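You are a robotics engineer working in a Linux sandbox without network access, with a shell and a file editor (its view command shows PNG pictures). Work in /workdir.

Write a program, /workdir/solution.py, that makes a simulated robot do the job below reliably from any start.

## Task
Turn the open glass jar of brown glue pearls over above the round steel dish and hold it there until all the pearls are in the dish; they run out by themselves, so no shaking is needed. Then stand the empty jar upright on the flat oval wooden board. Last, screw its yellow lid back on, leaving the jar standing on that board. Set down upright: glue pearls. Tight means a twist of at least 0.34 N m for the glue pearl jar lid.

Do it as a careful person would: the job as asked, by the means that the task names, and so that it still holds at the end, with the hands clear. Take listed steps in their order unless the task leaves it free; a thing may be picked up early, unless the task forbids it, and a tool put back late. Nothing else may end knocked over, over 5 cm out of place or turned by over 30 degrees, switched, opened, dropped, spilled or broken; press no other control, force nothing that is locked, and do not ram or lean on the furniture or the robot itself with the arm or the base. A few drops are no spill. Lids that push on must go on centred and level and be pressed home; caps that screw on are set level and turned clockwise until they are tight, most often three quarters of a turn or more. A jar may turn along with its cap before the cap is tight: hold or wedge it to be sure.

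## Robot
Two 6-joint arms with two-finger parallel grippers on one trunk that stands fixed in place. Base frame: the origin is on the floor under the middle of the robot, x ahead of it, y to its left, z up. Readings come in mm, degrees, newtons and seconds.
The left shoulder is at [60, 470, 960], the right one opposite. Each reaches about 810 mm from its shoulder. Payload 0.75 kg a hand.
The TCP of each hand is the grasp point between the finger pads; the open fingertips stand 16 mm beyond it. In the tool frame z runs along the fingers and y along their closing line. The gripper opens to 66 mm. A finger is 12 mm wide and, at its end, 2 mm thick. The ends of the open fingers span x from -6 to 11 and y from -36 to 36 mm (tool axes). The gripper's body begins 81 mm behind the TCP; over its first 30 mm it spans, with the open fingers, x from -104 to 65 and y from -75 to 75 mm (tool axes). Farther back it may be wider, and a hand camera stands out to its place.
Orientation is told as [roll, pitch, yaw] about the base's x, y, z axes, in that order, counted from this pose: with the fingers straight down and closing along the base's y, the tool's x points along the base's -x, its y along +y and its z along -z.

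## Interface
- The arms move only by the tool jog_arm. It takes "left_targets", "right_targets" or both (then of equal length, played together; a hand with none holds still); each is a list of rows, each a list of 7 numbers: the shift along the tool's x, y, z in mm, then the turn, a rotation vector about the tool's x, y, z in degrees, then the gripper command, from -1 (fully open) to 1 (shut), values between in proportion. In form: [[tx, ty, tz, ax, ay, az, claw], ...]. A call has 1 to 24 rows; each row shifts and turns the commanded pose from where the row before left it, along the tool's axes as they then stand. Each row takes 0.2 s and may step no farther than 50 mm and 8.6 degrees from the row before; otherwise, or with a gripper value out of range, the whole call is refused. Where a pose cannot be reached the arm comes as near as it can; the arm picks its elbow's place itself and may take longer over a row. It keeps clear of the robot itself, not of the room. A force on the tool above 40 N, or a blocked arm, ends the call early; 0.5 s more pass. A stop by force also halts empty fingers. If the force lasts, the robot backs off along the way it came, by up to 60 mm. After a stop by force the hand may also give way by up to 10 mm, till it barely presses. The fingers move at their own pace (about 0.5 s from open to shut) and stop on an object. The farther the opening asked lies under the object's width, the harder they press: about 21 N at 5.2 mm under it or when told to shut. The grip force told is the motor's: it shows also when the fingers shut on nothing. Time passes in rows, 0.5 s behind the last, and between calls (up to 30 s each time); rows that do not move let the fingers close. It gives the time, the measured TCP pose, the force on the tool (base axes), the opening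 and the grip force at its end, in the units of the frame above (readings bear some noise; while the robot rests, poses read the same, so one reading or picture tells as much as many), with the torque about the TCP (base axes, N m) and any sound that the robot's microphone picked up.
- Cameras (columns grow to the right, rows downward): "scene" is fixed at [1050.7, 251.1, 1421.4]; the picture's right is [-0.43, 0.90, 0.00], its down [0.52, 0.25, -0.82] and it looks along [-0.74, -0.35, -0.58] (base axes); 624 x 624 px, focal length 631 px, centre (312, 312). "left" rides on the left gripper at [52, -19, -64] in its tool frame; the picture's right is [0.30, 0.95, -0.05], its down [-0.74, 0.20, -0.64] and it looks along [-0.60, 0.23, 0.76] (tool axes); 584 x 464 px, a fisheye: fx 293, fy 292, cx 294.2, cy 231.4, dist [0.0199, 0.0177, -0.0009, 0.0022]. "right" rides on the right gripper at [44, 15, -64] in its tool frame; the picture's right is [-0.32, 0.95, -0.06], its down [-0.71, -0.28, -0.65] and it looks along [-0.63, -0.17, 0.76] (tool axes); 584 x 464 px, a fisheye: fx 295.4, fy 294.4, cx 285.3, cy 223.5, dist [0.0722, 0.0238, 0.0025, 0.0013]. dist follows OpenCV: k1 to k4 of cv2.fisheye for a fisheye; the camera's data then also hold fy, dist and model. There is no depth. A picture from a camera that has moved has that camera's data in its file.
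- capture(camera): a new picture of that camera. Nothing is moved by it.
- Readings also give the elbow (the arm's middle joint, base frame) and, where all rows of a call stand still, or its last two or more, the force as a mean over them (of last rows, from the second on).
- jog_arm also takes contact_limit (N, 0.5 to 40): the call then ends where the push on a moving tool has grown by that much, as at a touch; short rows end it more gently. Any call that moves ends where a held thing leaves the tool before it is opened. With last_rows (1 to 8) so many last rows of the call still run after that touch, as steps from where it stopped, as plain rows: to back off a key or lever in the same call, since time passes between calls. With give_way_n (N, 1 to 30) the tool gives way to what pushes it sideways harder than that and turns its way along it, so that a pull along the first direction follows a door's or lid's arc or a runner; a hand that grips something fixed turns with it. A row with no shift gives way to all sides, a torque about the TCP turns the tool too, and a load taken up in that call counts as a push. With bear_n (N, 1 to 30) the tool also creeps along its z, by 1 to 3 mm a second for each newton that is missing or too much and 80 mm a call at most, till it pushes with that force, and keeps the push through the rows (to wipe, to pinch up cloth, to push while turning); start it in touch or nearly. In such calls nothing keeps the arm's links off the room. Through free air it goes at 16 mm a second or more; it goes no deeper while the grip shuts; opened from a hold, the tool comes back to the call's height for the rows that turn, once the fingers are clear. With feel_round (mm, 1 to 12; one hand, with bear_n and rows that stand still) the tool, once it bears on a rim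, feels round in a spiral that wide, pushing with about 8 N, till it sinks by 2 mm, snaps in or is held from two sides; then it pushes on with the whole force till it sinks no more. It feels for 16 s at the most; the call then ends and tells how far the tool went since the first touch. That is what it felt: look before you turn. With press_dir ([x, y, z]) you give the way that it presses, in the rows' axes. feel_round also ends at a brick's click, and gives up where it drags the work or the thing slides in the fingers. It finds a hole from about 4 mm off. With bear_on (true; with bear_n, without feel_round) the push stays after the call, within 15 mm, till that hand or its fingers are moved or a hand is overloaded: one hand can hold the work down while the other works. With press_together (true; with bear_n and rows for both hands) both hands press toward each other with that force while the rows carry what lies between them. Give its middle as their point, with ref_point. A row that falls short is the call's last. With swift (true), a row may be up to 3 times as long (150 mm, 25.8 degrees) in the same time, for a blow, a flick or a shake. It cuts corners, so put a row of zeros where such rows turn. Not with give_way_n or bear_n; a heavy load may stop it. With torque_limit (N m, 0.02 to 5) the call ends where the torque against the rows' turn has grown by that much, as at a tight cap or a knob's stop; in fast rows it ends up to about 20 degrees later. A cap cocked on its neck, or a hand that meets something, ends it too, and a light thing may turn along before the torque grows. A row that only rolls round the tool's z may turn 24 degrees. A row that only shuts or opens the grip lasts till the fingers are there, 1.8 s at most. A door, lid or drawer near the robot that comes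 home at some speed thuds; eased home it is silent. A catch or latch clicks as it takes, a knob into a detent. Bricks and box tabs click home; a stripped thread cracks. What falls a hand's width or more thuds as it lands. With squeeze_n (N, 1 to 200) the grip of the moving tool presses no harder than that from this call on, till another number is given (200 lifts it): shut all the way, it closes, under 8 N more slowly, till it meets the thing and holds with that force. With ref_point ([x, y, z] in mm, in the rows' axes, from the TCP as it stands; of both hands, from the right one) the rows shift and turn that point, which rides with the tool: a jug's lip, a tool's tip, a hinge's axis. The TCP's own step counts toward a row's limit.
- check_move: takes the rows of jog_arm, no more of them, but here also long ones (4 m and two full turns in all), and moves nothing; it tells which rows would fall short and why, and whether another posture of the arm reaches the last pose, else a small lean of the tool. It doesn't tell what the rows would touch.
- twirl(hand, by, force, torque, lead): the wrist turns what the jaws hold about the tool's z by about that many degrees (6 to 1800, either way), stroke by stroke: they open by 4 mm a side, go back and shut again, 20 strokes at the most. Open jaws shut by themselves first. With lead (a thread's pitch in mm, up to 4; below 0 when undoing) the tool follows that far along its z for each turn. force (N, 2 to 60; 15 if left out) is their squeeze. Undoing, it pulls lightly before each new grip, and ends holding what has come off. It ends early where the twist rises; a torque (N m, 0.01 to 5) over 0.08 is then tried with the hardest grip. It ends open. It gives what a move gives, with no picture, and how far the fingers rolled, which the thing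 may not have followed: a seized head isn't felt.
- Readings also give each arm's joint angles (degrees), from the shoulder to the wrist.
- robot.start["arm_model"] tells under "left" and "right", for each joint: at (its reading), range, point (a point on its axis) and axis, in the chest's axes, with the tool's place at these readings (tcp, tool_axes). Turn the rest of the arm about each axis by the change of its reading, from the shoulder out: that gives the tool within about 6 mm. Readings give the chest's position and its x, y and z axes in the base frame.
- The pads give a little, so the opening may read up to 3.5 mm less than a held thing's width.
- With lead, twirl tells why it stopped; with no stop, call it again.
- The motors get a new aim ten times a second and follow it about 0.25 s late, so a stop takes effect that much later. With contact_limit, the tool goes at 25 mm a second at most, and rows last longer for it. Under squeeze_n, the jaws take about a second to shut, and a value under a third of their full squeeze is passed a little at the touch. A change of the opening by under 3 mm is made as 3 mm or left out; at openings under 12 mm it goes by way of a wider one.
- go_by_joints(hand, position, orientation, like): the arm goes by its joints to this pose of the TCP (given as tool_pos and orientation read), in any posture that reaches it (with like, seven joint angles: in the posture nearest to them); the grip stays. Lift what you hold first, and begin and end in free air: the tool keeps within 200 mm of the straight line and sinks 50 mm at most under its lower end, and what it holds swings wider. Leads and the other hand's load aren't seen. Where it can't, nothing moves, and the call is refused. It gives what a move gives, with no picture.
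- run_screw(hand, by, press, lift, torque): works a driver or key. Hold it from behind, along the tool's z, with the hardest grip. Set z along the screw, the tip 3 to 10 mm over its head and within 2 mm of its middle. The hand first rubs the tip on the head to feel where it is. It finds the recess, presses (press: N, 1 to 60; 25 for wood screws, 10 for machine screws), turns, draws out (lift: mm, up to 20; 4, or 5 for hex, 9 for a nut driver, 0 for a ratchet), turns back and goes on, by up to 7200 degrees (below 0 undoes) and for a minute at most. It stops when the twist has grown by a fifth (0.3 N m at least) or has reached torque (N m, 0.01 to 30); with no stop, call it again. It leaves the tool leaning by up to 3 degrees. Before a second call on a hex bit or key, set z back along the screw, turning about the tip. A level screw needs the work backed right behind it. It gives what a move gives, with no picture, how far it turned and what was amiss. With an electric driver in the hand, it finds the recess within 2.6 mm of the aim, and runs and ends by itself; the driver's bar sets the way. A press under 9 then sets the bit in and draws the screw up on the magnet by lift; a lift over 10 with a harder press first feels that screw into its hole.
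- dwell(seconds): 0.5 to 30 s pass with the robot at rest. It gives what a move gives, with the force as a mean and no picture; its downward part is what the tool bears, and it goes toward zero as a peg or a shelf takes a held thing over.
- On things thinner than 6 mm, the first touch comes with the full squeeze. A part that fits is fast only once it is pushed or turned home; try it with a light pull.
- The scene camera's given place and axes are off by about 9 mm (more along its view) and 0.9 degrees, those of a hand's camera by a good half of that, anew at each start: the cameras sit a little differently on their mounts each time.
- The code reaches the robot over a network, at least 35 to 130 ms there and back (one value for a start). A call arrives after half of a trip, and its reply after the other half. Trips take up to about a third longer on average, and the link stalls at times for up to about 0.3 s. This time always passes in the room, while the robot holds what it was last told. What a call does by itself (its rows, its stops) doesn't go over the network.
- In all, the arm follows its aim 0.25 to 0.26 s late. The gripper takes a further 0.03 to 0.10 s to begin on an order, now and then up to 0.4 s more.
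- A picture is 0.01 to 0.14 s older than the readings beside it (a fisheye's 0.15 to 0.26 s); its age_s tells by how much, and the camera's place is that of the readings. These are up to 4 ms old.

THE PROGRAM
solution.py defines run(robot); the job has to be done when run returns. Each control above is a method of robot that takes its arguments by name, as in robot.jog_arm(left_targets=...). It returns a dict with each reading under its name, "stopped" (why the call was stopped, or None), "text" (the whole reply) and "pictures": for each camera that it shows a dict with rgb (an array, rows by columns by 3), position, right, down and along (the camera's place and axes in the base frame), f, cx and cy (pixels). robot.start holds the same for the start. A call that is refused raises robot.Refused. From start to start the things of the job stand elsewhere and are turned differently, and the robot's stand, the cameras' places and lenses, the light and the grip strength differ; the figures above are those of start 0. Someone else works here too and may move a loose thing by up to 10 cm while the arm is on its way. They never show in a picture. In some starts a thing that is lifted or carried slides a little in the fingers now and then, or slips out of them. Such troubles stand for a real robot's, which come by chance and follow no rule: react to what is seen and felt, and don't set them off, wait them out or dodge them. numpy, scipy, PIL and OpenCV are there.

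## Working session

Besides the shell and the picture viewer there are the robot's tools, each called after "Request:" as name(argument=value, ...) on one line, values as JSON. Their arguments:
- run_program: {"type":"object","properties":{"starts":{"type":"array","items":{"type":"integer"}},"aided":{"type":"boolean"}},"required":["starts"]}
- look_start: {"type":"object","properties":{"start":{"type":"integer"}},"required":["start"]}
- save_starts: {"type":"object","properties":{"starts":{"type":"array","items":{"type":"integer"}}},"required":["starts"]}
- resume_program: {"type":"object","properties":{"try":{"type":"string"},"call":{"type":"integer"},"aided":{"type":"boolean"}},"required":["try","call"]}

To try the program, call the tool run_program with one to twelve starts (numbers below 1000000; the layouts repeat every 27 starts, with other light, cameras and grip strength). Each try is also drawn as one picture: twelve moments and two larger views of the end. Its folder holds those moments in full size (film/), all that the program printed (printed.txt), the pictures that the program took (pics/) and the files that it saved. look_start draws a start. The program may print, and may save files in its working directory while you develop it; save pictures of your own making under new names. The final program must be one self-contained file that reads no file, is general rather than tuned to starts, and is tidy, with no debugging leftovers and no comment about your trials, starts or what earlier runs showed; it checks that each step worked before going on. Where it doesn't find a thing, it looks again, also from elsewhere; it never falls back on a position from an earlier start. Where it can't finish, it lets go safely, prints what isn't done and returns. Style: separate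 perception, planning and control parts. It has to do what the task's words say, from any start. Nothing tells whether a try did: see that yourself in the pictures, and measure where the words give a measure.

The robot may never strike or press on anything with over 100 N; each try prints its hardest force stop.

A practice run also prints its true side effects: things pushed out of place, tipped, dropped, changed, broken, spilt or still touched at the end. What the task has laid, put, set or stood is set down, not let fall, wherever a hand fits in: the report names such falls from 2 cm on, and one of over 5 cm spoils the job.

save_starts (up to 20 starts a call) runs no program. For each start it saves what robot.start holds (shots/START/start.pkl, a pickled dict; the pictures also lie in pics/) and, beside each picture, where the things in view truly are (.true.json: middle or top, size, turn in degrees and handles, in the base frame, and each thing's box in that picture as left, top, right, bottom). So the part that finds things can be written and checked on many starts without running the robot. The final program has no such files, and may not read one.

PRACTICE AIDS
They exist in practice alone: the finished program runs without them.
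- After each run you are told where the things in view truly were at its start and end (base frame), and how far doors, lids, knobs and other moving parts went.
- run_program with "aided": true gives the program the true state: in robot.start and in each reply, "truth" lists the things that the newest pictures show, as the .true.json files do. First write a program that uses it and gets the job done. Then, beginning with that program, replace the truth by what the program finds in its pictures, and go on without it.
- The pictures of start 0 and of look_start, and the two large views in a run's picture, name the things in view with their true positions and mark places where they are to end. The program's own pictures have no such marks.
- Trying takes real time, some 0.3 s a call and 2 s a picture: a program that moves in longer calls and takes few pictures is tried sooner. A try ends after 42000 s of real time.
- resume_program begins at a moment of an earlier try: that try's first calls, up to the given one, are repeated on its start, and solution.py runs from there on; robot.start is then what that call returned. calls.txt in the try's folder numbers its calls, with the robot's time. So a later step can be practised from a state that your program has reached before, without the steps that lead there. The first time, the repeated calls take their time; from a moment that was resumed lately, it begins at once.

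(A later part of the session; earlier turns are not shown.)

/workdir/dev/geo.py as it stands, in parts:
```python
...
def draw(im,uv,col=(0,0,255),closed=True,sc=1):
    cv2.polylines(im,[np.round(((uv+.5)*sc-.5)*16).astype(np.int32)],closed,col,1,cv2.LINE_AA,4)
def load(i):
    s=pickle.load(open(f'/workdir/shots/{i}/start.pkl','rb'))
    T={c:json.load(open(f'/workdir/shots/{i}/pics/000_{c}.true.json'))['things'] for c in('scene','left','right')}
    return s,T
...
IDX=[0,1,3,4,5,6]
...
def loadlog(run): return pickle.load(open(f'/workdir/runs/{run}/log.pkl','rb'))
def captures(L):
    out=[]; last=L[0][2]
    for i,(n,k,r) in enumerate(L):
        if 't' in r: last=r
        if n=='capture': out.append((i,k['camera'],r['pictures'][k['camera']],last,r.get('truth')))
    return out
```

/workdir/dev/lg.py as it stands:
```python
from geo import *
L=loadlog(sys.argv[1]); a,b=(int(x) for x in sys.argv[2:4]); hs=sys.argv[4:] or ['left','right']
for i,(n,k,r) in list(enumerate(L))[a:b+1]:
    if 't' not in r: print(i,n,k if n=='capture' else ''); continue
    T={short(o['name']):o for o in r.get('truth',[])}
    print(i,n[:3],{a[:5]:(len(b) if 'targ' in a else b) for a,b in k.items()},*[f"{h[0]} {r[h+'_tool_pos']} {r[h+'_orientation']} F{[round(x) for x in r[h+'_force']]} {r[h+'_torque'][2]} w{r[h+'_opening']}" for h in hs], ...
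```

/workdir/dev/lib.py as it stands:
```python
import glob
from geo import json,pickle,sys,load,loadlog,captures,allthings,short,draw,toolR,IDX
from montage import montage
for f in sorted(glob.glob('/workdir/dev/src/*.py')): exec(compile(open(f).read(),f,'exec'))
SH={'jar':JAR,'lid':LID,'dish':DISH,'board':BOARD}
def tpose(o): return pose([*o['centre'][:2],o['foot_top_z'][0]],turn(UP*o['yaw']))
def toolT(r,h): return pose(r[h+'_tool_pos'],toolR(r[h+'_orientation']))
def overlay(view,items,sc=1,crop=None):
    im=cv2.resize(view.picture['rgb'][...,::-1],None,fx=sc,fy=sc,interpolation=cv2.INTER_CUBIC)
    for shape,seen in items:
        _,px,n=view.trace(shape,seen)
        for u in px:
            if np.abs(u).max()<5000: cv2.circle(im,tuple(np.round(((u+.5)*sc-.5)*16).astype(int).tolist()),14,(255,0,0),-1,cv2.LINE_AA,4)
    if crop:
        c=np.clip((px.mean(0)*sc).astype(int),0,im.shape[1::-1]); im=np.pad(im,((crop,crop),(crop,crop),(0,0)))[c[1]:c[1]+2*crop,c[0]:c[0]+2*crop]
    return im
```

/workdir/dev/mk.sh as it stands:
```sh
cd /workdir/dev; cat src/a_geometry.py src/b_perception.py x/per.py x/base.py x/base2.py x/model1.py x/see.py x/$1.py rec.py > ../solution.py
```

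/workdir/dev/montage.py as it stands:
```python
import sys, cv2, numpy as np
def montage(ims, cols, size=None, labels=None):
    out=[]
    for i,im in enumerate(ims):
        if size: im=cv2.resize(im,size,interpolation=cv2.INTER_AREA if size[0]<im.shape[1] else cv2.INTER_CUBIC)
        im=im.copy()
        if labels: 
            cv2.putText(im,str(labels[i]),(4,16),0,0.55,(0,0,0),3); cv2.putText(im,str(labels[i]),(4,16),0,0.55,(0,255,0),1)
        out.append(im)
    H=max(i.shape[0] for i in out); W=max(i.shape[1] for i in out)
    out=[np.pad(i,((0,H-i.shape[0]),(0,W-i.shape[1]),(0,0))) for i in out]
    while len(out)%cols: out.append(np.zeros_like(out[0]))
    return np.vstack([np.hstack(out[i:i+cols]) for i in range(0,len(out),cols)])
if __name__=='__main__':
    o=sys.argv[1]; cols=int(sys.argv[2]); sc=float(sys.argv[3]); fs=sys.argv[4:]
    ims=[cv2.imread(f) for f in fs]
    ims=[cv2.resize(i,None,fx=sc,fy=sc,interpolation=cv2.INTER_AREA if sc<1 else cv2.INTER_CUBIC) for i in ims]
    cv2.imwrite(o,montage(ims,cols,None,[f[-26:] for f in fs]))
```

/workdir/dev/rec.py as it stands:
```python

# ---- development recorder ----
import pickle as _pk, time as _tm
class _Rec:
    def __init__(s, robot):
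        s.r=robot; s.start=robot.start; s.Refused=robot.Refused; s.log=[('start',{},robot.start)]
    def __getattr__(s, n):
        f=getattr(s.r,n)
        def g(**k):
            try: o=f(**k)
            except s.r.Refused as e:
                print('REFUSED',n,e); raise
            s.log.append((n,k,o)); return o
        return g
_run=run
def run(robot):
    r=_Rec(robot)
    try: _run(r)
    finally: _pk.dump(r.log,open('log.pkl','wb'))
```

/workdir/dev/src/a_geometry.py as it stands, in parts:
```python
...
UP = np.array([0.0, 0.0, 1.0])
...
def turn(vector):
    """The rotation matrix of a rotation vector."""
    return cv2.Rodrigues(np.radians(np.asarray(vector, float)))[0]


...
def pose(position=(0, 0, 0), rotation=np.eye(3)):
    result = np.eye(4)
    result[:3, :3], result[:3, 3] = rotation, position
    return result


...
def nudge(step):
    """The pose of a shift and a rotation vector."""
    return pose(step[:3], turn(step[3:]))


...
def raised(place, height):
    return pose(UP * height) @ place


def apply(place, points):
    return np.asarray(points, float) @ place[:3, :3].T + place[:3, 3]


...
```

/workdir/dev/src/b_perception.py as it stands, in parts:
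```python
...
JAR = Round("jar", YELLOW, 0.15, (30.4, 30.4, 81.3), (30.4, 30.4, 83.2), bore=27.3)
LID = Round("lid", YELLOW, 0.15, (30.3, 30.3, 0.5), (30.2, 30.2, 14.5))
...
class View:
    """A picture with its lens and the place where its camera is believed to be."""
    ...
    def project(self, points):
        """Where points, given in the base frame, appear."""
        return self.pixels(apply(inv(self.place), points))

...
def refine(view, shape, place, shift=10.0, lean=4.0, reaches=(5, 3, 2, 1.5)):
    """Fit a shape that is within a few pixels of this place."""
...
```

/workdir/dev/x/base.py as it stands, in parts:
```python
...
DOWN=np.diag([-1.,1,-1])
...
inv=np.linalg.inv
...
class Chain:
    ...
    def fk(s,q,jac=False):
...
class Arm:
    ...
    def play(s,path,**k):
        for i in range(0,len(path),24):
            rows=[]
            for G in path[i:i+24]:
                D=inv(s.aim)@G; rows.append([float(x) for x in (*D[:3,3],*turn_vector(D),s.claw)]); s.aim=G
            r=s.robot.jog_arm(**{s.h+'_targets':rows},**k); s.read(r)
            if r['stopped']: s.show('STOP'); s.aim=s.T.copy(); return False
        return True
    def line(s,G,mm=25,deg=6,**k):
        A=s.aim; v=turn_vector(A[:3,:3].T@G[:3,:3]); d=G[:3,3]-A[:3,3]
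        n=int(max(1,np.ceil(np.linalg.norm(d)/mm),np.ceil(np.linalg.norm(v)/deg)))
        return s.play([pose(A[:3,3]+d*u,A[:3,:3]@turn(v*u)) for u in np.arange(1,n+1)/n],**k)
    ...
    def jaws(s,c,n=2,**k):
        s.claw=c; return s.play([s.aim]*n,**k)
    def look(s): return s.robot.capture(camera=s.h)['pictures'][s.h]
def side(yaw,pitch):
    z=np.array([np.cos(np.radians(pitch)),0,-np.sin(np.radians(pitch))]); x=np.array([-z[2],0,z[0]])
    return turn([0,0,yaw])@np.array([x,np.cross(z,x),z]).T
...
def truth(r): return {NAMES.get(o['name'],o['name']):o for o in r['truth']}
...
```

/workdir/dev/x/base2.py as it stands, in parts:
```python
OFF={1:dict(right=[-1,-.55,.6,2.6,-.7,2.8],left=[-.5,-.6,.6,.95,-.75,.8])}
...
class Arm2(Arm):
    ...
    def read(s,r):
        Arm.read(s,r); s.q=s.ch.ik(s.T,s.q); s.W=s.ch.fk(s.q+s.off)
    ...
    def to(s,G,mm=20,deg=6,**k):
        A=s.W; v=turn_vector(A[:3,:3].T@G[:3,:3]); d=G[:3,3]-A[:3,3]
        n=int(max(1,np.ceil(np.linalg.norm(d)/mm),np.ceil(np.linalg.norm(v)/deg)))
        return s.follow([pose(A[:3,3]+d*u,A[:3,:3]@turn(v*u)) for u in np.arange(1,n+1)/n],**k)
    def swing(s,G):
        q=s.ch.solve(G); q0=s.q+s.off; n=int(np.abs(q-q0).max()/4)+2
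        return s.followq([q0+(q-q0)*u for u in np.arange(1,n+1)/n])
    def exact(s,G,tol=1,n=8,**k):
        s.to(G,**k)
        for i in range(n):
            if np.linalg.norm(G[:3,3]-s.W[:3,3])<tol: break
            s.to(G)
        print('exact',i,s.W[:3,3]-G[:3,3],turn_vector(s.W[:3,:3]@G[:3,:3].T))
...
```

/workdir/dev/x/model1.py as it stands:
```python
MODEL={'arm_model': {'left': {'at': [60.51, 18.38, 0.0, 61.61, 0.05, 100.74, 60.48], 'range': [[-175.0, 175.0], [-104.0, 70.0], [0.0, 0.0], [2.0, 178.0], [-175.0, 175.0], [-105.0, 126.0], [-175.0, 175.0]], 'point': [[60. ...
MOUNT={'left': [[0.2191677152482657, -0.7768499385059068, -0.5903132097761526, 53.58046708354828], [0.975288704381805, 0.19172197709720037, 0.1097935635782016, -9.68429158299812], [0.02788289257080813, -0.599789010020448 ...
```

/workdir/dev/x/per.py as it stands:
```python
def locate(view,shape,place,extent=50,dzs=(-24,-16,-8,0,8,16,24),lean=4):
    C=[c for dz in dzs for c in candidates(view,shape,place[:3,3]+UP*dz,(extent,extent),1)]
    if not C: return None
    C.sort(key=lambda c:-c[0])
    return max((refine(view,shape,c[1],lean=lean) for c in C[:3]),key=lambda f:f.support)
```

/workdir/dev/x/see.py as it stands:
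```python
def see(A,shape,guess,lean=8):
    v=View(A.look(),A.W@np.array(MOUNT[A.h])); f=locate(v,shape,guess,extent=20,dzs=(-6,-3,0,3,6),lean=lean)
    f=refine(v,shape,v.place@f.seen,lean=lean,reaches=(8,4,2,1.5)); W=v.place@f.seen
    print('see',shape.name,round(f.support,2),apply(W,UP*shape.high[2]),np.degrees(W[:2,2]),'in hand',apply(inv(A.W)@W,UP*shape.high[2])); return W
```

Request:
run_program(starts=[1], aided=true)

```text
start 1: the program crashed; ended at 0 s after 0 calls; force stops 0; side effects: none; picture: runs/016_start1/film.png
truly, at the start (base frame, mm): glue pearl jar middle [336.0, -169.0, 847.0], turned 7.0 degrees; screw dish middle [458.0, -232.0, 816.0], turned 113.0 degrees; oval beech plaque middle [453.0, 75.0, 809.0], turned 111.0 degrees; glue pearl jar lid middle [418.0, 257.0, 805.0], turned -52.0 degrees; turner wax stick middle [566.0, -13.0, 808.0], turned 142.0 degrees
truly, at the end (base frame, mm): glue pearl jar middle [336.0, -169.0, 847.0], turned 7.0 degrees; screw dish middle [458.0, -232.0, 816.0], turned 113.0 degrees; oval beech plaque middle [453.0, 75.0, 809.0], turned 111.0 degrees; glue pearl jar lid middle [418.0, 257.0, 805.0], turned -52.0 degrees; turner wax stick middle [566.0, -13.0, 808.0], turned 142.0 degrees
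  r = _umath_linalg.det(a, signature=signature)
Traceback (most recent call last):
  File "solution.py", line 482, in run
    try: _run(r)
         ~~~~^^^
  File "solution.py", line 459, in run
    L.to(pose([400,100,1130],turn([0,0,-90])@DOWN))
    ~~~~^^^^^^^^^^^^^^^^^^^^^^^^^^^^^^^^^^^^^^^^^^^
  File "solution.py", line 439, in to
    return s.follow([pose(A[:3,3]+d*u,A[:3,:3]@turn(v*u)) for u in np.arange(1,n+1)/n],**k)
           ~~~~~~~~^^^^^^^^^^^^^^^^^^^^^^^^^^^^^^^^^^^^^^^^^^^^^^^^^^^^^^^^^^^^^^^^^^^^^^^^
  File "solution.py", line 434, in follow
    for G in path: Q.append(s.ch.ik(G,Q[-1]))
                            ~~~~~~~^^^^^^^^^
  File "solution.py", line 359, in ik
    e=np.r_[G[:3,3]-T[:3,3],200*np.radians(turn_vector(G[:3,:3]@T[:3,:3].T))]
                                           ~~~~~~~~~~~^^^^^^^^^^^^^^^^^^^^^
  File "solution.py", line 331, in turn_vector
    def turn_vector(R): return Rotation.from_matrix(R[:3,:3]).as_rotvec(degrees=True)
                               ~~~~~~~~~~~~~~~~~~~~^^^^^^^^^^
  File "scipy/spatial/transform/_rotation.pyx", line 1159, in scipy.spatial.transform._rotation.Rotation.from_matrix
numpy.linalg.LinAlgError: SVD did not converge
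```

```bash
cd /workdir/dev && cat > t13.py <<'E'
from lib import *
exec(open('x/base.py').read()); exec(open('x/base2.py').read()); exec(open('x/model1.py').read())
C=captures(loadlog('016_start1')); ch={h:Chain(MODEL,h) for h in('left','right')}
W=lambda r,h:ch[h].fk(np.array(r[h+'_joint angles'])[IDX]+OFF[1][h])
ims=[]
for k,(a,b) in((0,(2,1)),(2,(2,0))):
    i,c,p,r,_=C[k]; v=View(p,W(r,'left')@np.array(MOUNT['left'])); T=W(r,'right')
    u=np.arange(-260,40,1/2.7); w=np.arange(-130,110,1/2.7); G=np.zeros((len(w),len(u),3)); G[...,a]=u; G[...,b]=w[:,None]
    px=v.project(apply(T,G)).astype(np.float32); im=cv2.remap(p['rgb'][...,::-1],px[...,0],px[...,1],cv2.INTER_CUBIC); im=(255*(im/255.)**.6).astype(np.uint8)
    for x in range(-260,40,20): cv2.line(im,(int((x+260)*2.7),0),(int((x+260)*2.7),999),(255,0,0) if x%100 else (0,0,255),1)
    for x in range(-120,110,20): cv2.line(im,(0,int((x+130)*2.7)),(999,int((x+130)*2.7)),(255,0,0) if x%100 else (0,0,255),1)
    ims.append(im); print(apply(inv(T),v.place[:3,3]))
cv2.imwrite('../tmp/m.jpg',montage(ims,2))
E
python3 t13.py
```

```text
Traceback (most recent call last):
  File "/workdir/dev/t13.py", line 7, in <module>
    i,c,p,r,_=C[k]; v=View(p,W(r,'left')@np.array(MOUNT['left'])); T=W(r,'right')
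              ~^^^
IndexError: list index out of range
```

View /workdir/tmp/m.jpg

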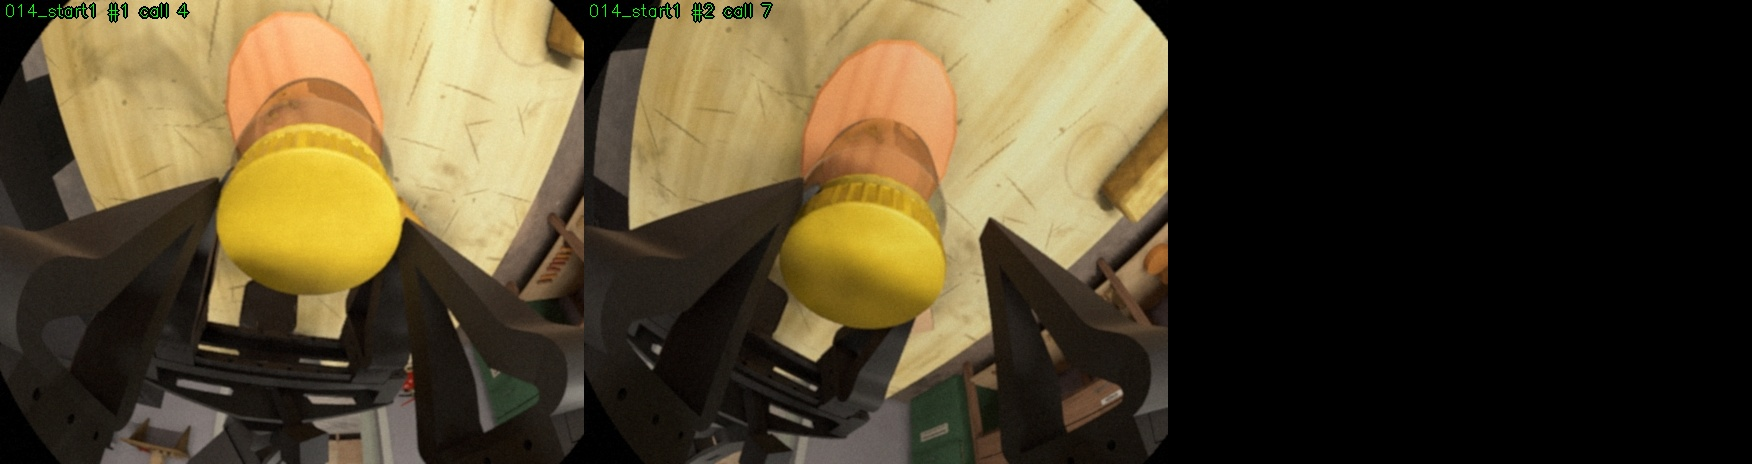

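```bash
cd /workdir/dev && cat > x/e12.py <<'E'
def run(robot):
    L=Arm2(robot,'left',1,MODEL); J=Arm2(robot,'right',1,MODEL)
    L.to(pose([350,120,1090],turn([0,0,-90])@DOWN))
    for R in(side(90,0),side(90,0)@turn([0,0,-90])):
        J.swing(pose([350,30,970],R)); L.look(); robot.capture(camera='scene')
    J.to(pose([350,-100,1050],R)); J.swing(pose([400,-300,1050],DOWN))
    for p,y in(([250,100,1000],-90),([330,100,960],-170),([150,100,960],-10)):
        L.to(pose(p,turn([0,0,y])@DOWN)); L.look()
E
sh mk.sh e12; sed -i 's/016_start1/017_start1/' t13.py
```

```text
(no output)
```

Request:
run_program(starts=[1], aided=true)

```text
start 1: the program ran to its end; ended at 39 s after 18 calls; force stops 0; side effects: none; picture: runs/017_start1/film.png
truly, at the start (base frame, mm): glue pearl jar middle [336.0, -169.0, 847.0], turned 7.0 degrees; screw dish middle [458.0, -232.0, 816.0], turned 113.0 degrees; oval beech plaque middle [453.0, 75.0, 809.0], turned 111.0 degrees; glue pearl jar lid middle [418.0, 257.0, 805.0], turned -52.0 degrees; turner wax stick middle [566.0, -13.0, 808.0], turned 142.0 degrees
truly, at the end (base frame, mm): glue pearl jar middle [336.0, -169.0, 847.0], turned 7.0 degrees; screw dish middle [458.0, -232.0, 816.0], turned 113.0 degrees; oval beech plaque middle [453.0, 75.0, 809.0], turned 111.0 degrees; glue pearl jar lid middle [418.0, 257.0, 805.0], turned -52.0 degrees; turner wax stick middle [566.0, -13.0, 808.0], turned 142.0 degrees
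```

```bash
cd /workdir/dev && python3 t13.py
```

```text
[185.61  -6.88 141.85]
[ 11.51 194.25 142.02]
```

View /workdir/tmp/m.jpg

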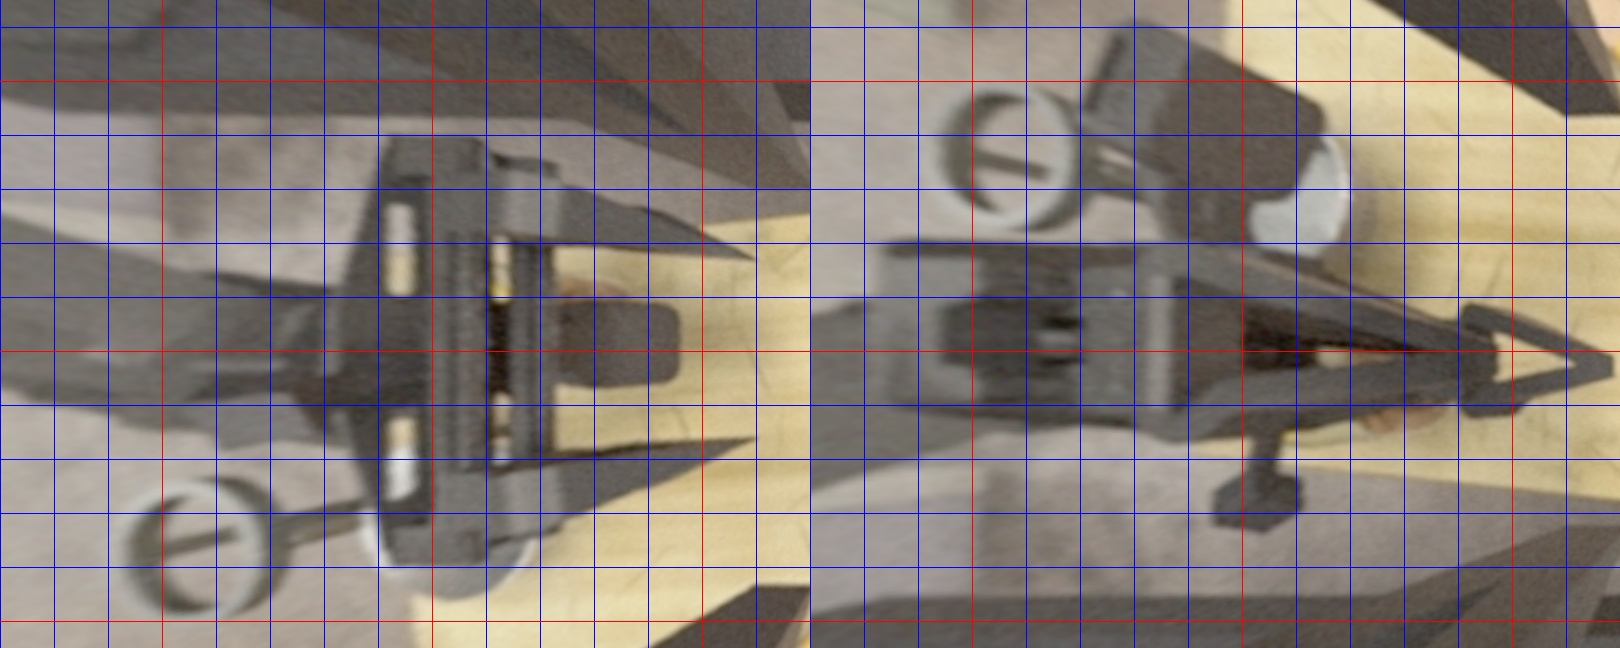

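```bash
cd /workdir/dev && cat > t14.py <<'E'
from lib import *
exec(open('x/base.py').read()); exec(open('x/base2.py').read()); exec(open('x/model1.py').read())
C=captures(loadlog('017_start1')); ch={h:Chain(MODEL,h) for h in('left','right')}
W=lambda r,h:ch[h].fk(np.array(r[h+'_joint angles'])[IDX]+OFF[1][h])
ims=[]; V=[]
for k in(4,5,6):
    i,c,p,r,_=C[k]; V.append(View(p,W(r,'left')@np.array(MOUNT['left'])))
A,s,S=pickle.load(open('/workdir/tmp/sfm_005_start1.pkl','rb')); V.append(View(C[1][2],S[0]['cam']))
for v in V:
    im=(255*(v.picture['rgb'][...,::-1]/255.)**.6).astype(np.uint8)
    for x,z,c in((160,833,(0,0,255)),(180,833,(0,255,0)),(200,798,(255,0,0))):
        P=np.linspace([x,-600,z],[x,600,z],100); P=P[apply(inv(v.place),P)[:,2]>10]; draw(im,v.project(P),c,False)
    ims.append(im[:464])
cv2.imwrite('../tmp/m.jpg',montage(ims,2))
E
python3 t14.py
```

```text
(no output)
```

View /workdir/tmp/m.jpg

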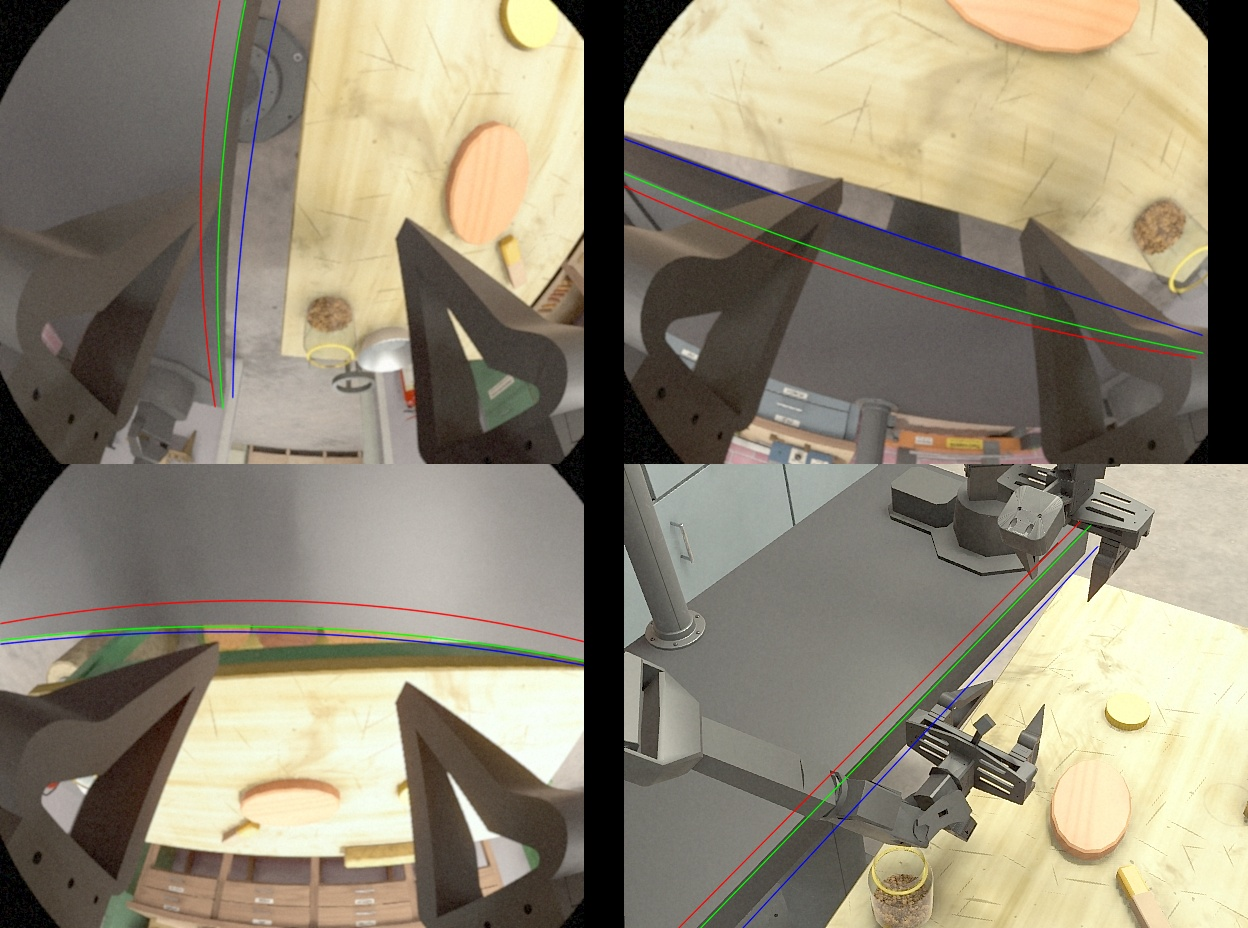

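```bash
cd /workdir/dev && cat > x/e10.py <<'E'
def run(robot):
    L=Arm2(robot,'left',1,MODEL); J=Arm2(robot,'right',1,MODEL)
    def sh(t):
        r=L.r; T=truth(r); print(t,r['left_tool_pos'],r['left_orientation'],np.round(r['left_force']),r['left_torque'][2],r['right_torque'][2],L.opening,r['right_opening'],(r['stopped'] or '')[30:90],'|',[(T[n]['centre'],T[n]['yaw'],T[n]['tilt']) for n in('lid','jar')],(T['lid']['yaw']-T['jar']['yaw'])%360)
    lid=np.array(truth(robot.capture(camera='scene'))['lid']['centre']); W=pose(lid-UP*7.5)
    L.play([raised(L.aim,12)]); L.aim=L.T.copy(); sh('relax'); done=0
    for s in range(9):
        L.jaws(-1,1); L.to(raised(L.W,16)); W=see(L,LID,W,lean=3)
        at=lambda yaw:pose(W[:3,3]+UP*22.5,turn(UP*yaw)@DOWN)@pose([-3,0,0])
        L.exact(raised(at(-56),14),1.5); W=see(L,LID,W,lean=3); L.exact(at(-56),1.5,mm=5); L.jaws(1,1); sh('shut')
        for i in range(3):
            ok=L.play([L.aim@pose([3,0,0])@nudge(np.array([0,0,.04*k,0,0,4.*k]))@pose([-3,0,0]) for k in range(1,8)],torque_limit=.45+.3*done); sh('turn')
            if not ok: break
        J.read(L.r); see(J,LID,W); robot.capture(camera='scene')
        if not ok: done+=1
        if done==3: break
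    L.read(robot.dwell(seconds=1)); sh('dwell'); print([l for n,k,r in robot.log for l in r.get('text','').split('\n') if 'sound' in l or 'heard' in l])
E
sh mk.sh e10
```

```text
(no output)
```

Request:
resume_program(try="013_start1", call=131, aided=true)

```text
start 1: the program ran to its end; ended at 249 s after 103 calls; force stops 2, the hardest at 40 N; side effects: pearl jar is still touched; pearl jar/cap is still touched; picture: runs/018_start1/film.png
truly, at the start (base frame, mm): glue pearl jar middle [336.0, -169.0, 847.0], turned 7.0 degrees; screw dish middle [458.0, -232.0, 816.0], turned 113.0 degrees; oval beech plaque middle [453.0, 75.0, 809.0], turned 111.0 degrees; glue pearl jar lid middle [418.0, 257.0, 805.0], turned -52.0 degrees; turner wax stick middle [566.0, -13.0, 808.0], turned 142.0 degrees
truly, at the end (base frame, mm): glue pearl jar middle [445.0, 66.0, 876.0], turned -40.0 degrees; screw dish middle [458.0, -232.0, 816.0], turned 113.0 degrees; oval beech plaque middle [453.0, 75.0, 809.0], turned 111.0 degrees; glue pearl jar lid middle [447.0, 59.0, 921.0], turned 25.0 degrees; turner wax stick middle [566.0, -13.0, 808.0], turned 142.0 degrees; crepe rubber cleaning stick middle [625.0, 268.0, 815.0], turned 96.0 degrees
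.17  0.08]
shut [450.7, 75.3, 927.5] [0.7, 0.9, -57.1] [ 22. -20.   6.] 0.0 -0.1 59.7 60.8  | [([447.0, 78.0, 915.0], 75.0, 0), ([447.0, 78.0, 869.0], -13.0, 0)] 88.0
STOP 73 221.7 [449.8, 73.7, 927.5] [0.4, 0.6, -77.8] F [-2.7, 3.1, -0.2] [-0.55, -0.14, -0.41] w 59.3 22.2 stopped in row 7 (left hand): the torque grew by the amount asked; the commanded pose is now the measured one
turn [449.8, 73.7, 927.5] [0.4, 0.6, -77.8] [-3.  3. -0.] -0.41 -0.09 59.3 60.4 the torque grew by the amount asked; the commanded pose is n | [([447.0, 77.0, 915.0], 55.0, 0), ([447.0, 77.0, 869.0], -12.0, 0)] 67.0
see lid 0.53 [450.05  73.37 924.03] [-0.41 -8.04] in hand [19.21  0.17  0.17]
see lid 0.92 [447.18  81.9  924.28] [-0.87  1.65] in hand [ 6.13 -3.44  7.36]
STOP 84 230.8 [452.5, 83.1, 935.8] [1.2, 1.8, -57.4] F [-10.3, 11.3, -4.8] [-0.45, -0.23, -0.22] w 65.7 0.0 stopped in row 1 (left hand): the force on the tool passed its limit at 40 N (the readings are from after the stop) (hand on the other arm); the commanded pose is now the measured one
exact 7 [ 3.77  4.59 -8.33] [1.02 0.41 0.54]
see lid 0.92 [452.88  78.15 930.09] [-1.62  2.18] in hand [-4.63 -3.08  7.77]
STOP 89 234.6 [455.3, 81.4, 942.1] [1.4, 1.4, -57.6] F [13.5, -11.9, 5.6] [0.0, 0.14, -0.19] w 65.7 0.0 stopped in row 2 (left hand): the force on the tool passed its limit at 40 N (the readings are from after the stop) (hand on the other arm); the commanded pose is now the measured one
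exact 7 [ 1.98  2.35 -0.26] [ 0.41 -0.13 -0.17]
shut [453.8, 76.0, 935.5] [1.0, 1.3, -57.4] [-12.  33.  -0.] -0.57 0.33 59.3 63.1  | [([456.0, 70.0, 922.0], 55.0, 2), ([454.0, 69.0, 876.0], -13.0, 2)] 68.0
turn [447.7, 67.4, 935.2] [0.3, 0.8, -82.9] [-8. 23.  0.] 0.29 -0.57 58.9 61.2  | [([447.0, 61.0, 921.0], 30.0, 9), ([444.0, 67.0, 876.0], -37.0, 9)] 67.0
STOP 100 246.9 [448.2, 65.9, 934.7] [0.5, 0.3, -88.8] F [-10.2, 13.0, 0.1] [-0.32, -0.46, -0.57] w 58.9 21.9 stopped in row 4 (left hand): the torque grew by the amount asked; the commanded pose is now the measured one
turn [448.2, 65.9, 934.7] [0.5, 0.3, -88.8] [-10.  13.   0.] -0.57 0.01 58.9 60.8 the torque grew by the amount asked; the commanded pose is n | [([447.0, 59.0, 921.0], 24.0, 9), ([445.0, 66.0, 876.0], -40.0, 9)] 64.0
see lid 0.58 [449.82  58.65 930.36] [ 1.32 -6.38] in hand [ 16.31   1.08 -11.86]
dwell [448.1, 65.9, 934.7] [0.5, 0.2, -88.8] [-10.  13.  -0.] -0.55 0.02 58.9 60.8  | [([447.0, 59.0, 921.0], 25.0, 9), ([445.0, 66.0, 876.0], -40.0, 9)] 65.0
[]
```

```bash
cd /workdir/runs && cat $(ls -d 0* | tail -1)/printed.txt | grep -v '^see\|^STOP' | sed 's/\.0\b//g' | cut -c1-200| head -60
```

```text
relax [453.4, 76.9, 929.1] [2.6, -1.4, -96.2] [-18.  15.  -5.] -0.01 -0.25 59.7 63.1  | [([452, 75, 917], -117, 2), ([454, 75, 870], -11, 2)] 254
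exact 5 [ 0.34  1.04 -0.53] [-0.04 -0.18 -0.01]
exact 3 [-1.   -0.15 -0.22] [ 0.27  0.25 -0.67]
shut [455.1, 74, 930.8] [0.8, 1.3, -57.9] [ 18. -19.   9.] -0.08 0 60 62.3  | [([453, 74, 917], -114, 1), ([453, 74, 869], -12, 1)] 258
turn [454.4, 73.9, 930.5] [0.3, 1.4, -85.1] [ 1. -1.  0.] 0.08 -0.32 60 61.9  | [([452, 75, 917], -141, 0), ([453, 74, 869], -12, 0)] 231
turn [453.3, 74.1, 930.2] [-0.3, 1.4, -113] [ 6. -6.  1.] 0.09 -0.34 60 61.9  | [([452, 75, 916], -169, 0), ([453, 74, 869], -12, 0)] 203
turn [452.6, 74.7, 929.6] [-0.9, 1.1, -141.2] [ 21. -22.   8.] 0.09 -0.3 60 61.9  | [([452, 75, 916], 163, 0), ([452, 75, 869], -12, 0)] 175
exact 3 [ 0.09 -0.03  1.28] [-0.15 -0.01 -0.01]
exact 0 [-0.02  0.98 -0.19] [-0.07 -0.31  0.15]
shut [453.4, 74.9, 932.2] [0.9, 1.1, -57] [-14.  13.  -8.] -0.04 -0.34 60 61.9  | [([451, 76, 916], 163, 0), ([451, 76, 869], -12, 0)] 175
turn [452.1, 74.6, 931.7] [0.1, 1.5, -84.2] [ 20. -21.   3.] 0.13 -0.13 60 61.6  | [([450, 76, 916], 136, 0), ([450, 76, 869], -12, 0)] 148
turn [451.5, 75.2, 932.9] [-0.6, 1.5, -112.4] [-20.  21. -12.] 0.13 -0.27 60 61.6  | [([450, 76, 917], 108, 1), ([450, 76, 870], -12, 1)] 120
turn [451.2, 74.9, 931.1] [-0.9, 1.1, -140.1] [ 23. -22.   2.] 0.23 -0.48 60 60.8  | [([451, 75, 915], 80, 1), ([450, 76, 869], -13, 0)] 93
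exact 1 [ 0.75 -0.68 -0.39] [ 0.05 -0.11  0.4 ]
exact 2 [-0.34  1.2  -0.58] [0.1  0.16 0.17]
shut [451.2, 75.8, 927.6] [0.5, 1.4, -57.1] [-4.  5. -5.] 0.07 -0.39 60 60.8  | [([449, 77, 915], 80, 0), ([449, 77, 869], -13, 0)] 93
turn [451.2, 75.7, 927.6] [0.5, 1.5, -62.5] [-1.  1. -0.] -0.37 0.01 60 60.8 the torque grew by the amount asked; the commanded pose is n | [([449, 77, 915], 75, 0), ([449, 77, 869], -13, 0)] 88
exact 7 [0.19 0.55 0.61] [-0.09 -0.09  0.03]
exact 7 [ 0.39 -0.82 -1.08] [-0.04 -0.17  0.08]
shut [450.7, 75.3, 927.5] [0.7, 0.9, -57.1] [ 22. -20.   6.] 0 -0.1 59.7 60.8  | [([447, 78, 915], 75, 0), ([447, 78, 869], -13, 0)] 88
turn [449.8, 73.7, 927.5] [0.4, 0.6, -77.8] [-3.  3. -0.] -0.41 -0.09 59.3 60.4 the torque grew by the amount asked; the commanded pose is n | [([447, 77, 915], 55, 0), ([447, 77, 869], -12, 0)] 67
exact 7 [ 3.77  4.59 -8.33] [1.02 0.41 0.54]
exact 7 [ 1.98  2.35 -0.26] [ 0.41 -0.13 -0.17]
shut [453.8, 76, 935.5] [1, 1.3, -57.4] [-12.  33.  -0.] -0.57 0.33 59.3 63.1  | [([456, 70, 922], 55, 2), ([454, 69, 876], -13, 2)] 68
turn [447.7, 67.4, 935.2] [0.3, 0.8, -82.9] [-8. 23.  0.] 0.29 -0.57 58.9 61.2  | [([447, 61, 921], 30, 9), ([444, 67, 876], -37, 9)] 67
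turn [448.2, 65.9, 934.7] [0.5, 0.3, -88.8] [-10.  13.   0.] -0.57 0.01 58.9 60.8 the torque grew by the amount asked; the commanded pose is n | [([447, 59, 921], 24, 9), ([445, 66, 876], -40, 9)] 64
dwell [448.1, 65.9, 934.7] [0.5, 0.2, -88.8] [-10.  13.  -0.] -0.55 0.02 58.9 60.8  | [([447, 59, 921], 25, 9), ([445, 66, 876], -40, 9)] 65
[]
```

```bash
cd /workdir/dev && python3 lg.py 018_start1 71 90 | sed "s/'left_': //" | cut -c1-230; grep "^see" ../runs/018_start1/printed.txt
```

```text
71 jog {1} l [451.7, 74.9, 927.7] [0.9, 0.8, -57.2] F[18, -18, 4] 0.03 w65.7 r [436.6, 73.8, 899.5] [10.3, 71.1, -81.5] F[-3, -2, 1] -0.18 w60.8 jar[448, 77, 869] -13 0 lid[448, 77, 915] 75 0 
72 jog {1} l [450.7, 75.3, 927.5] [0.7, 0.9, -57.1] F[22, -20, 6] 0.0 w59.7 r [435.6, 74.2, 899.3] [9.7, 71.1, -82.1] F[-3, -2, 1] -0.1 w60.8 jar[447, 78, 869] -13 0 lid[447, 78, 915] 75 0 
73 jog {7, 'torqu': 0.75} l [449.8, 73.7, 927.5] [0.4, 0.6, -77.8] F[-3, 3, 0] -0.41 w59.3 r [435.8, 74.5, 899.8] [9.8, 71.2, -82.0] F[2, 2, 0] -0.09 w60.4 jar[447, 77, 869] -12 0 lid[447, 77, 915] 55 0 stopped in row 7 (left hand
74 capture {'camera': 'right'}
75 capture {'camera': 'scene'}
76 jog {1} l [451.3, 74.8, 927.5] [0.7, 0.8, -77.5] F[-2, 3, -2] -0.02 w65.7 r [434.8, 75.4, 899.7] [10.4, 71.2, -81.3] F[-4, -2, 0] -0.18 w60.4 jar[446, 78, 869] -12 0 lid[446, 78, 915] 56 0 
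77 jog {1} l [450.4, 76.3, 928.9] [0.0, 2.0, -76.7] F[-20, 21, -13] -0.08 w65.4 r [432.9, 76.7, 900.6] [5.8, 71.7, -85.9] F[-5, -2, 1] -0.21 w60.4 jar[443, 79, 870] -12 2 lid[445, 79, 916] 56 2 
78 capture {'camera': 'left'}
79 jog {4} l [451.3, 84.2, 928.9] [0.8, 3.0, -57.9] F[30, -25, -4] -0.49 w65.0 r [437.9, 73.0, 900.6] [6.4, 71.6, -85.6] F[-3, -5, 1] 0.14 w63.5 jar[449, 78, 870] -15 2 lid[451, 77, 916] 53 2 
80 jog {1} l [451.3, 84.4, 928.9] [0.9, 3.0, -58.2] F[16, -11, -1] -0.45 w65.7 r [437.5, 73.2, 900.6] [6.7, 71.6, -85.4] F[-4, -4, 1] 0.01 w63.5 jar[449, 78, 870] -15 2 lid[450, 77, 915] 53 2 
81 jog {1} l [450.9, 84.4, 929.7] [1.0, 2.4, -57.0] F[30, -21, -4] -0.45 w65.0 r [438.1, 72.6, 900.8] [5.0, 71.7, -87.1] F[-4, -6, 1] 0.07 w63.5 jar[449, 77, 870] -15 3 lid[451, 76, 916] 53 2 
82 jog {1} l [451.0, 84.6, 934.8] [1.1, 2.4, -56.5] F[7, 6, -20] -0.58 w64.2 r [438.3, 72.8, 905.9] [4.8, 72.2, -87.2] F[-6, -10, 6] 0.18 w63.5 jar[449, 77, 875] -15 3 lid[451, 76, 921] 53 3 
83 jog {1} l [452.2, 83.4, 936.7] [1.2, 2.0, -56.6] F[13, 3, -21] -0.51 w63.5 r [439.7, 71.8, 907.6] [5.2, 72.4, -87.0] F[-6, -12, 6] 0.21 w63.5 jar[451, 76, 877] -15 2 lid[453, 75, 923] 53 2 
84 jog {1} l [452.5, 83.1, 935.8] [1.2, 1.8, -57.4] F[-10, 11, -5] -0.22 w65.7 r [439.1, 71.3, 906.4] [7.4, 72.0, -84.5] F[2, 1, 0] 0.25 w63.1 jar[451, 75, 876] -14 2 lid[452, 75, 922] 54 2 stopped in row 1 (left hand): the force 
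85 jog {1} l [452.4, 83.1, 935.7] [1.2, 1.8, -57.4] F[10, -6, -1] -0.39 w65.7 r [439.1, 71.3, 906.4] [7.3, 72.0, -84.6] F[1, 0, -1] 0.32 w63.1 jar[451, 75, 876] -14 2 lid[452, 75, 922] 54 2 
86 jog {1} l [451.7, 83.3, 935.2] [1.1, 1.9, -56.7] F[21, -13, 0] -0.38 w65.0 r [438.9, 71.4, 906.4] [7.2, 72.0, -84.7] F[0, -2, 0] 0.02 w63.5 jar[450, 75, 876] -14 2 lid[452, 75, 922] 54 2 
87 jog {1} l [451.2, 83.1, 935.4] [1.0, 2.0, -56.7] F[9, 2, -11] -0.4 w64.2 r [438.6, 71.5, 906.9] [6.6, 72.1, -85.2] F[0, -1, 1] 0.05 w63.5 jar[450, 75, 876] -14 2 lid[452, 75, 922] 54 2 
88 capture {'camera': 'left'}
89 jog {2} l [455.3, 81.4, 942.1] [1.4, 1.4, -57.6] F[14, -12, 6] -0.19 w65.7 r [441.8, 69.8, 912.5] [6.0, 72.7, -86.1] F[0, 0, -1] 0.15 w63.1 jar[453, 73, 882] -14 2 lid[455, 73, 928] 54 2 stopped in row 2 (left hand): the force 
90 jog {1} l [455.2, 80.6, 940.6] [1.3, 1.3, -57.7] F[-12, 16, -2] -0.41 w65.4 r [441.8, 69.3, 911.4] [7.3, 72.5, -84.7] F[1, -2, 1] 0.3 w63.1 jar[453, 72, 881] -14 2 lid[455, 73, 927] 54 2 
see lid 0.88 [456.09  79.75 928.36] [-2.26  4.48] in hand [-0.11 -3.16 22.9 ]
see lid 0.88 [454.6   77.76 925.62] [-5.22  3.51] in hand [ 2.83 -3.11 24.26]
see lid 0.6 [456.07  71.19 924.12] [ 3.63 -5.13] in hand [21.2   0.81  0.98]
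see lid 0.94 [457.12  77.25 924.82] [2.63 1.97] in hand [ 3.5   2.95 20.08]
see lid 0.89 [454.32  77.07 926.32] [-3.86  2.78] in hand [ 4.58 -1.63 21.8 ]
see lid 0.6 [454.83  72.47 923.33] [ 4.33 -4.55] in hand [19.54  0.77  1.79]
see lid 0.93 [454.68  78.38 925.76] [2.43 2.21] in hand [ 3.17 -0.5  24.6 ]
see lid 0.96 [452.66  78.22 922.41] [-2.91  2.64] in hand [ 5.12 -1.2  24.98]
see lid 0.61 [452.05  73.   923.98] [ 0.06 -7.78] in hand [19.97  0.15  1.05]
see lid 0.92 [450.68  79.84 923.6 ] [-2.59  3.25] in hand [ 3.51 -1.64 16.51]
see lid 0.92 [450.67  79.4  923.39] [-2.68  2.86] in hand [ 3.39 -0.81 22.85]
see lid 0.53 [450.05  73.37 924.03] [-0.41 -8.04] in hand [19.21  0.17  0.17]
see lid 0.92 [447.18  81.9  924.28] [-0.87  1.65] in hand [ 6.13 -3.44  7.36]
see lid 0.92 [452.88  78.15 930.09] [-1.62  2.18] in hand [-4.63 -3.08  7.77]
see lid 0.58 [449.82  58.65 930.36] [ 1.32 -6.38] in hand [ 16.31   1.08 -11.86]
```

```bash
cd /workdir/dev && cat > t15.py <<'E'
from lib import *
exec(open('x/base.py').read()); exec(open('x/base2.py').read()); exec(open('x/model1.py').read()); exec(open('x/per.py').read())
ch={h:Chain(MODEL,h) for h in('left','right')}
W=lambda r,h:ch[h].fk(np.array(r[h+'_joint angles'])[IDX]+OFF[1][h])
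ims=[]
for run,k in(('011_start1',1),('007_start1',0)):
    i,c,p,r,T=captures(loadlog(run))[k]; v=View(p,W(r,c)@np.array(MOUNT[c])); tp=tpose(truth({'truth':T})['jar'])
    f=locate(v,JAR,tp,20,(-6,-3,0,3,6),8); f=refine(v,JAR,v.place@f.seen,lean=8); print(f.support,np.degrees((v.place@f.seen)[:2,2]))
    ims.append(overlay(v,[(JAR,f.seen)],3.6,400))
cv2.imwrite('../tmp/m.jpg',montage(ims,2))
E
python3 t15.py
```

```text
Traceback (most recent call last):
  File "/workdir/dev/t15.py", line 7, in <module>
    i,c,p,r,T=captures(loadlog(run))[k]; v=View(p,W(r,c)@np.array(MOUNT[c])); tp=tpose(truth({'truth':T})['jar'])
                                                  ~^^^^^
  File "/workdir/dev/t15.py", line 4, in <lambda>
    W=lambda r,h:ch[h].fk(np.array(r[h+'_joint angles'])[IDX]+OFF[1][h])
                 ~~^^^
KeyError: 'scene'
```

View /workdir/tmp/m.jpg

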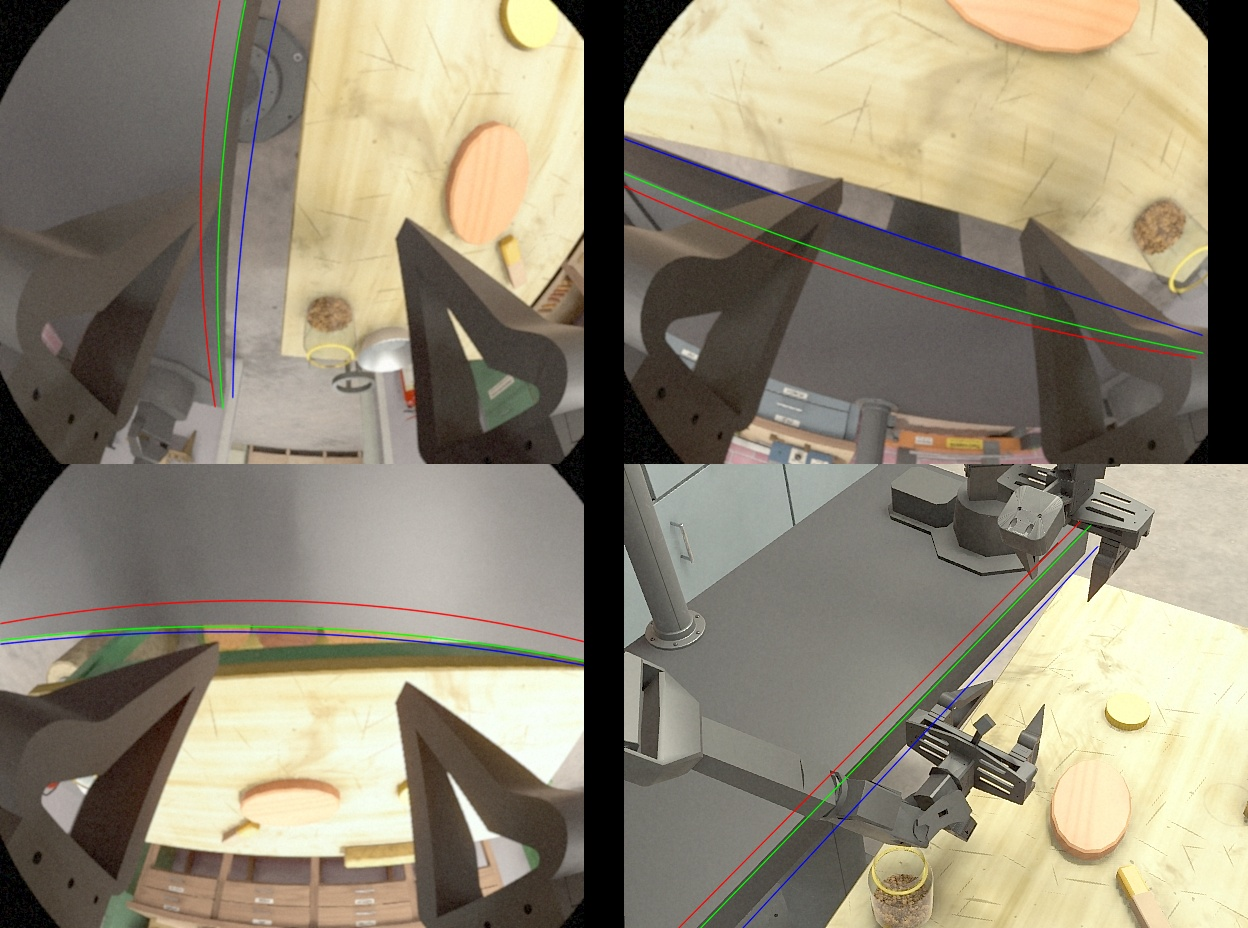

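```bash
cd /workdir/dev && rm ../tmp/m.jpg; sed -i "s/'011_start1',1/'011_start1',2/" t15.py && python3 t15.py
```

```text
0.7083333333333334 [0.35 2.25]
0.8055555555555556 [0.48 4.74]
```

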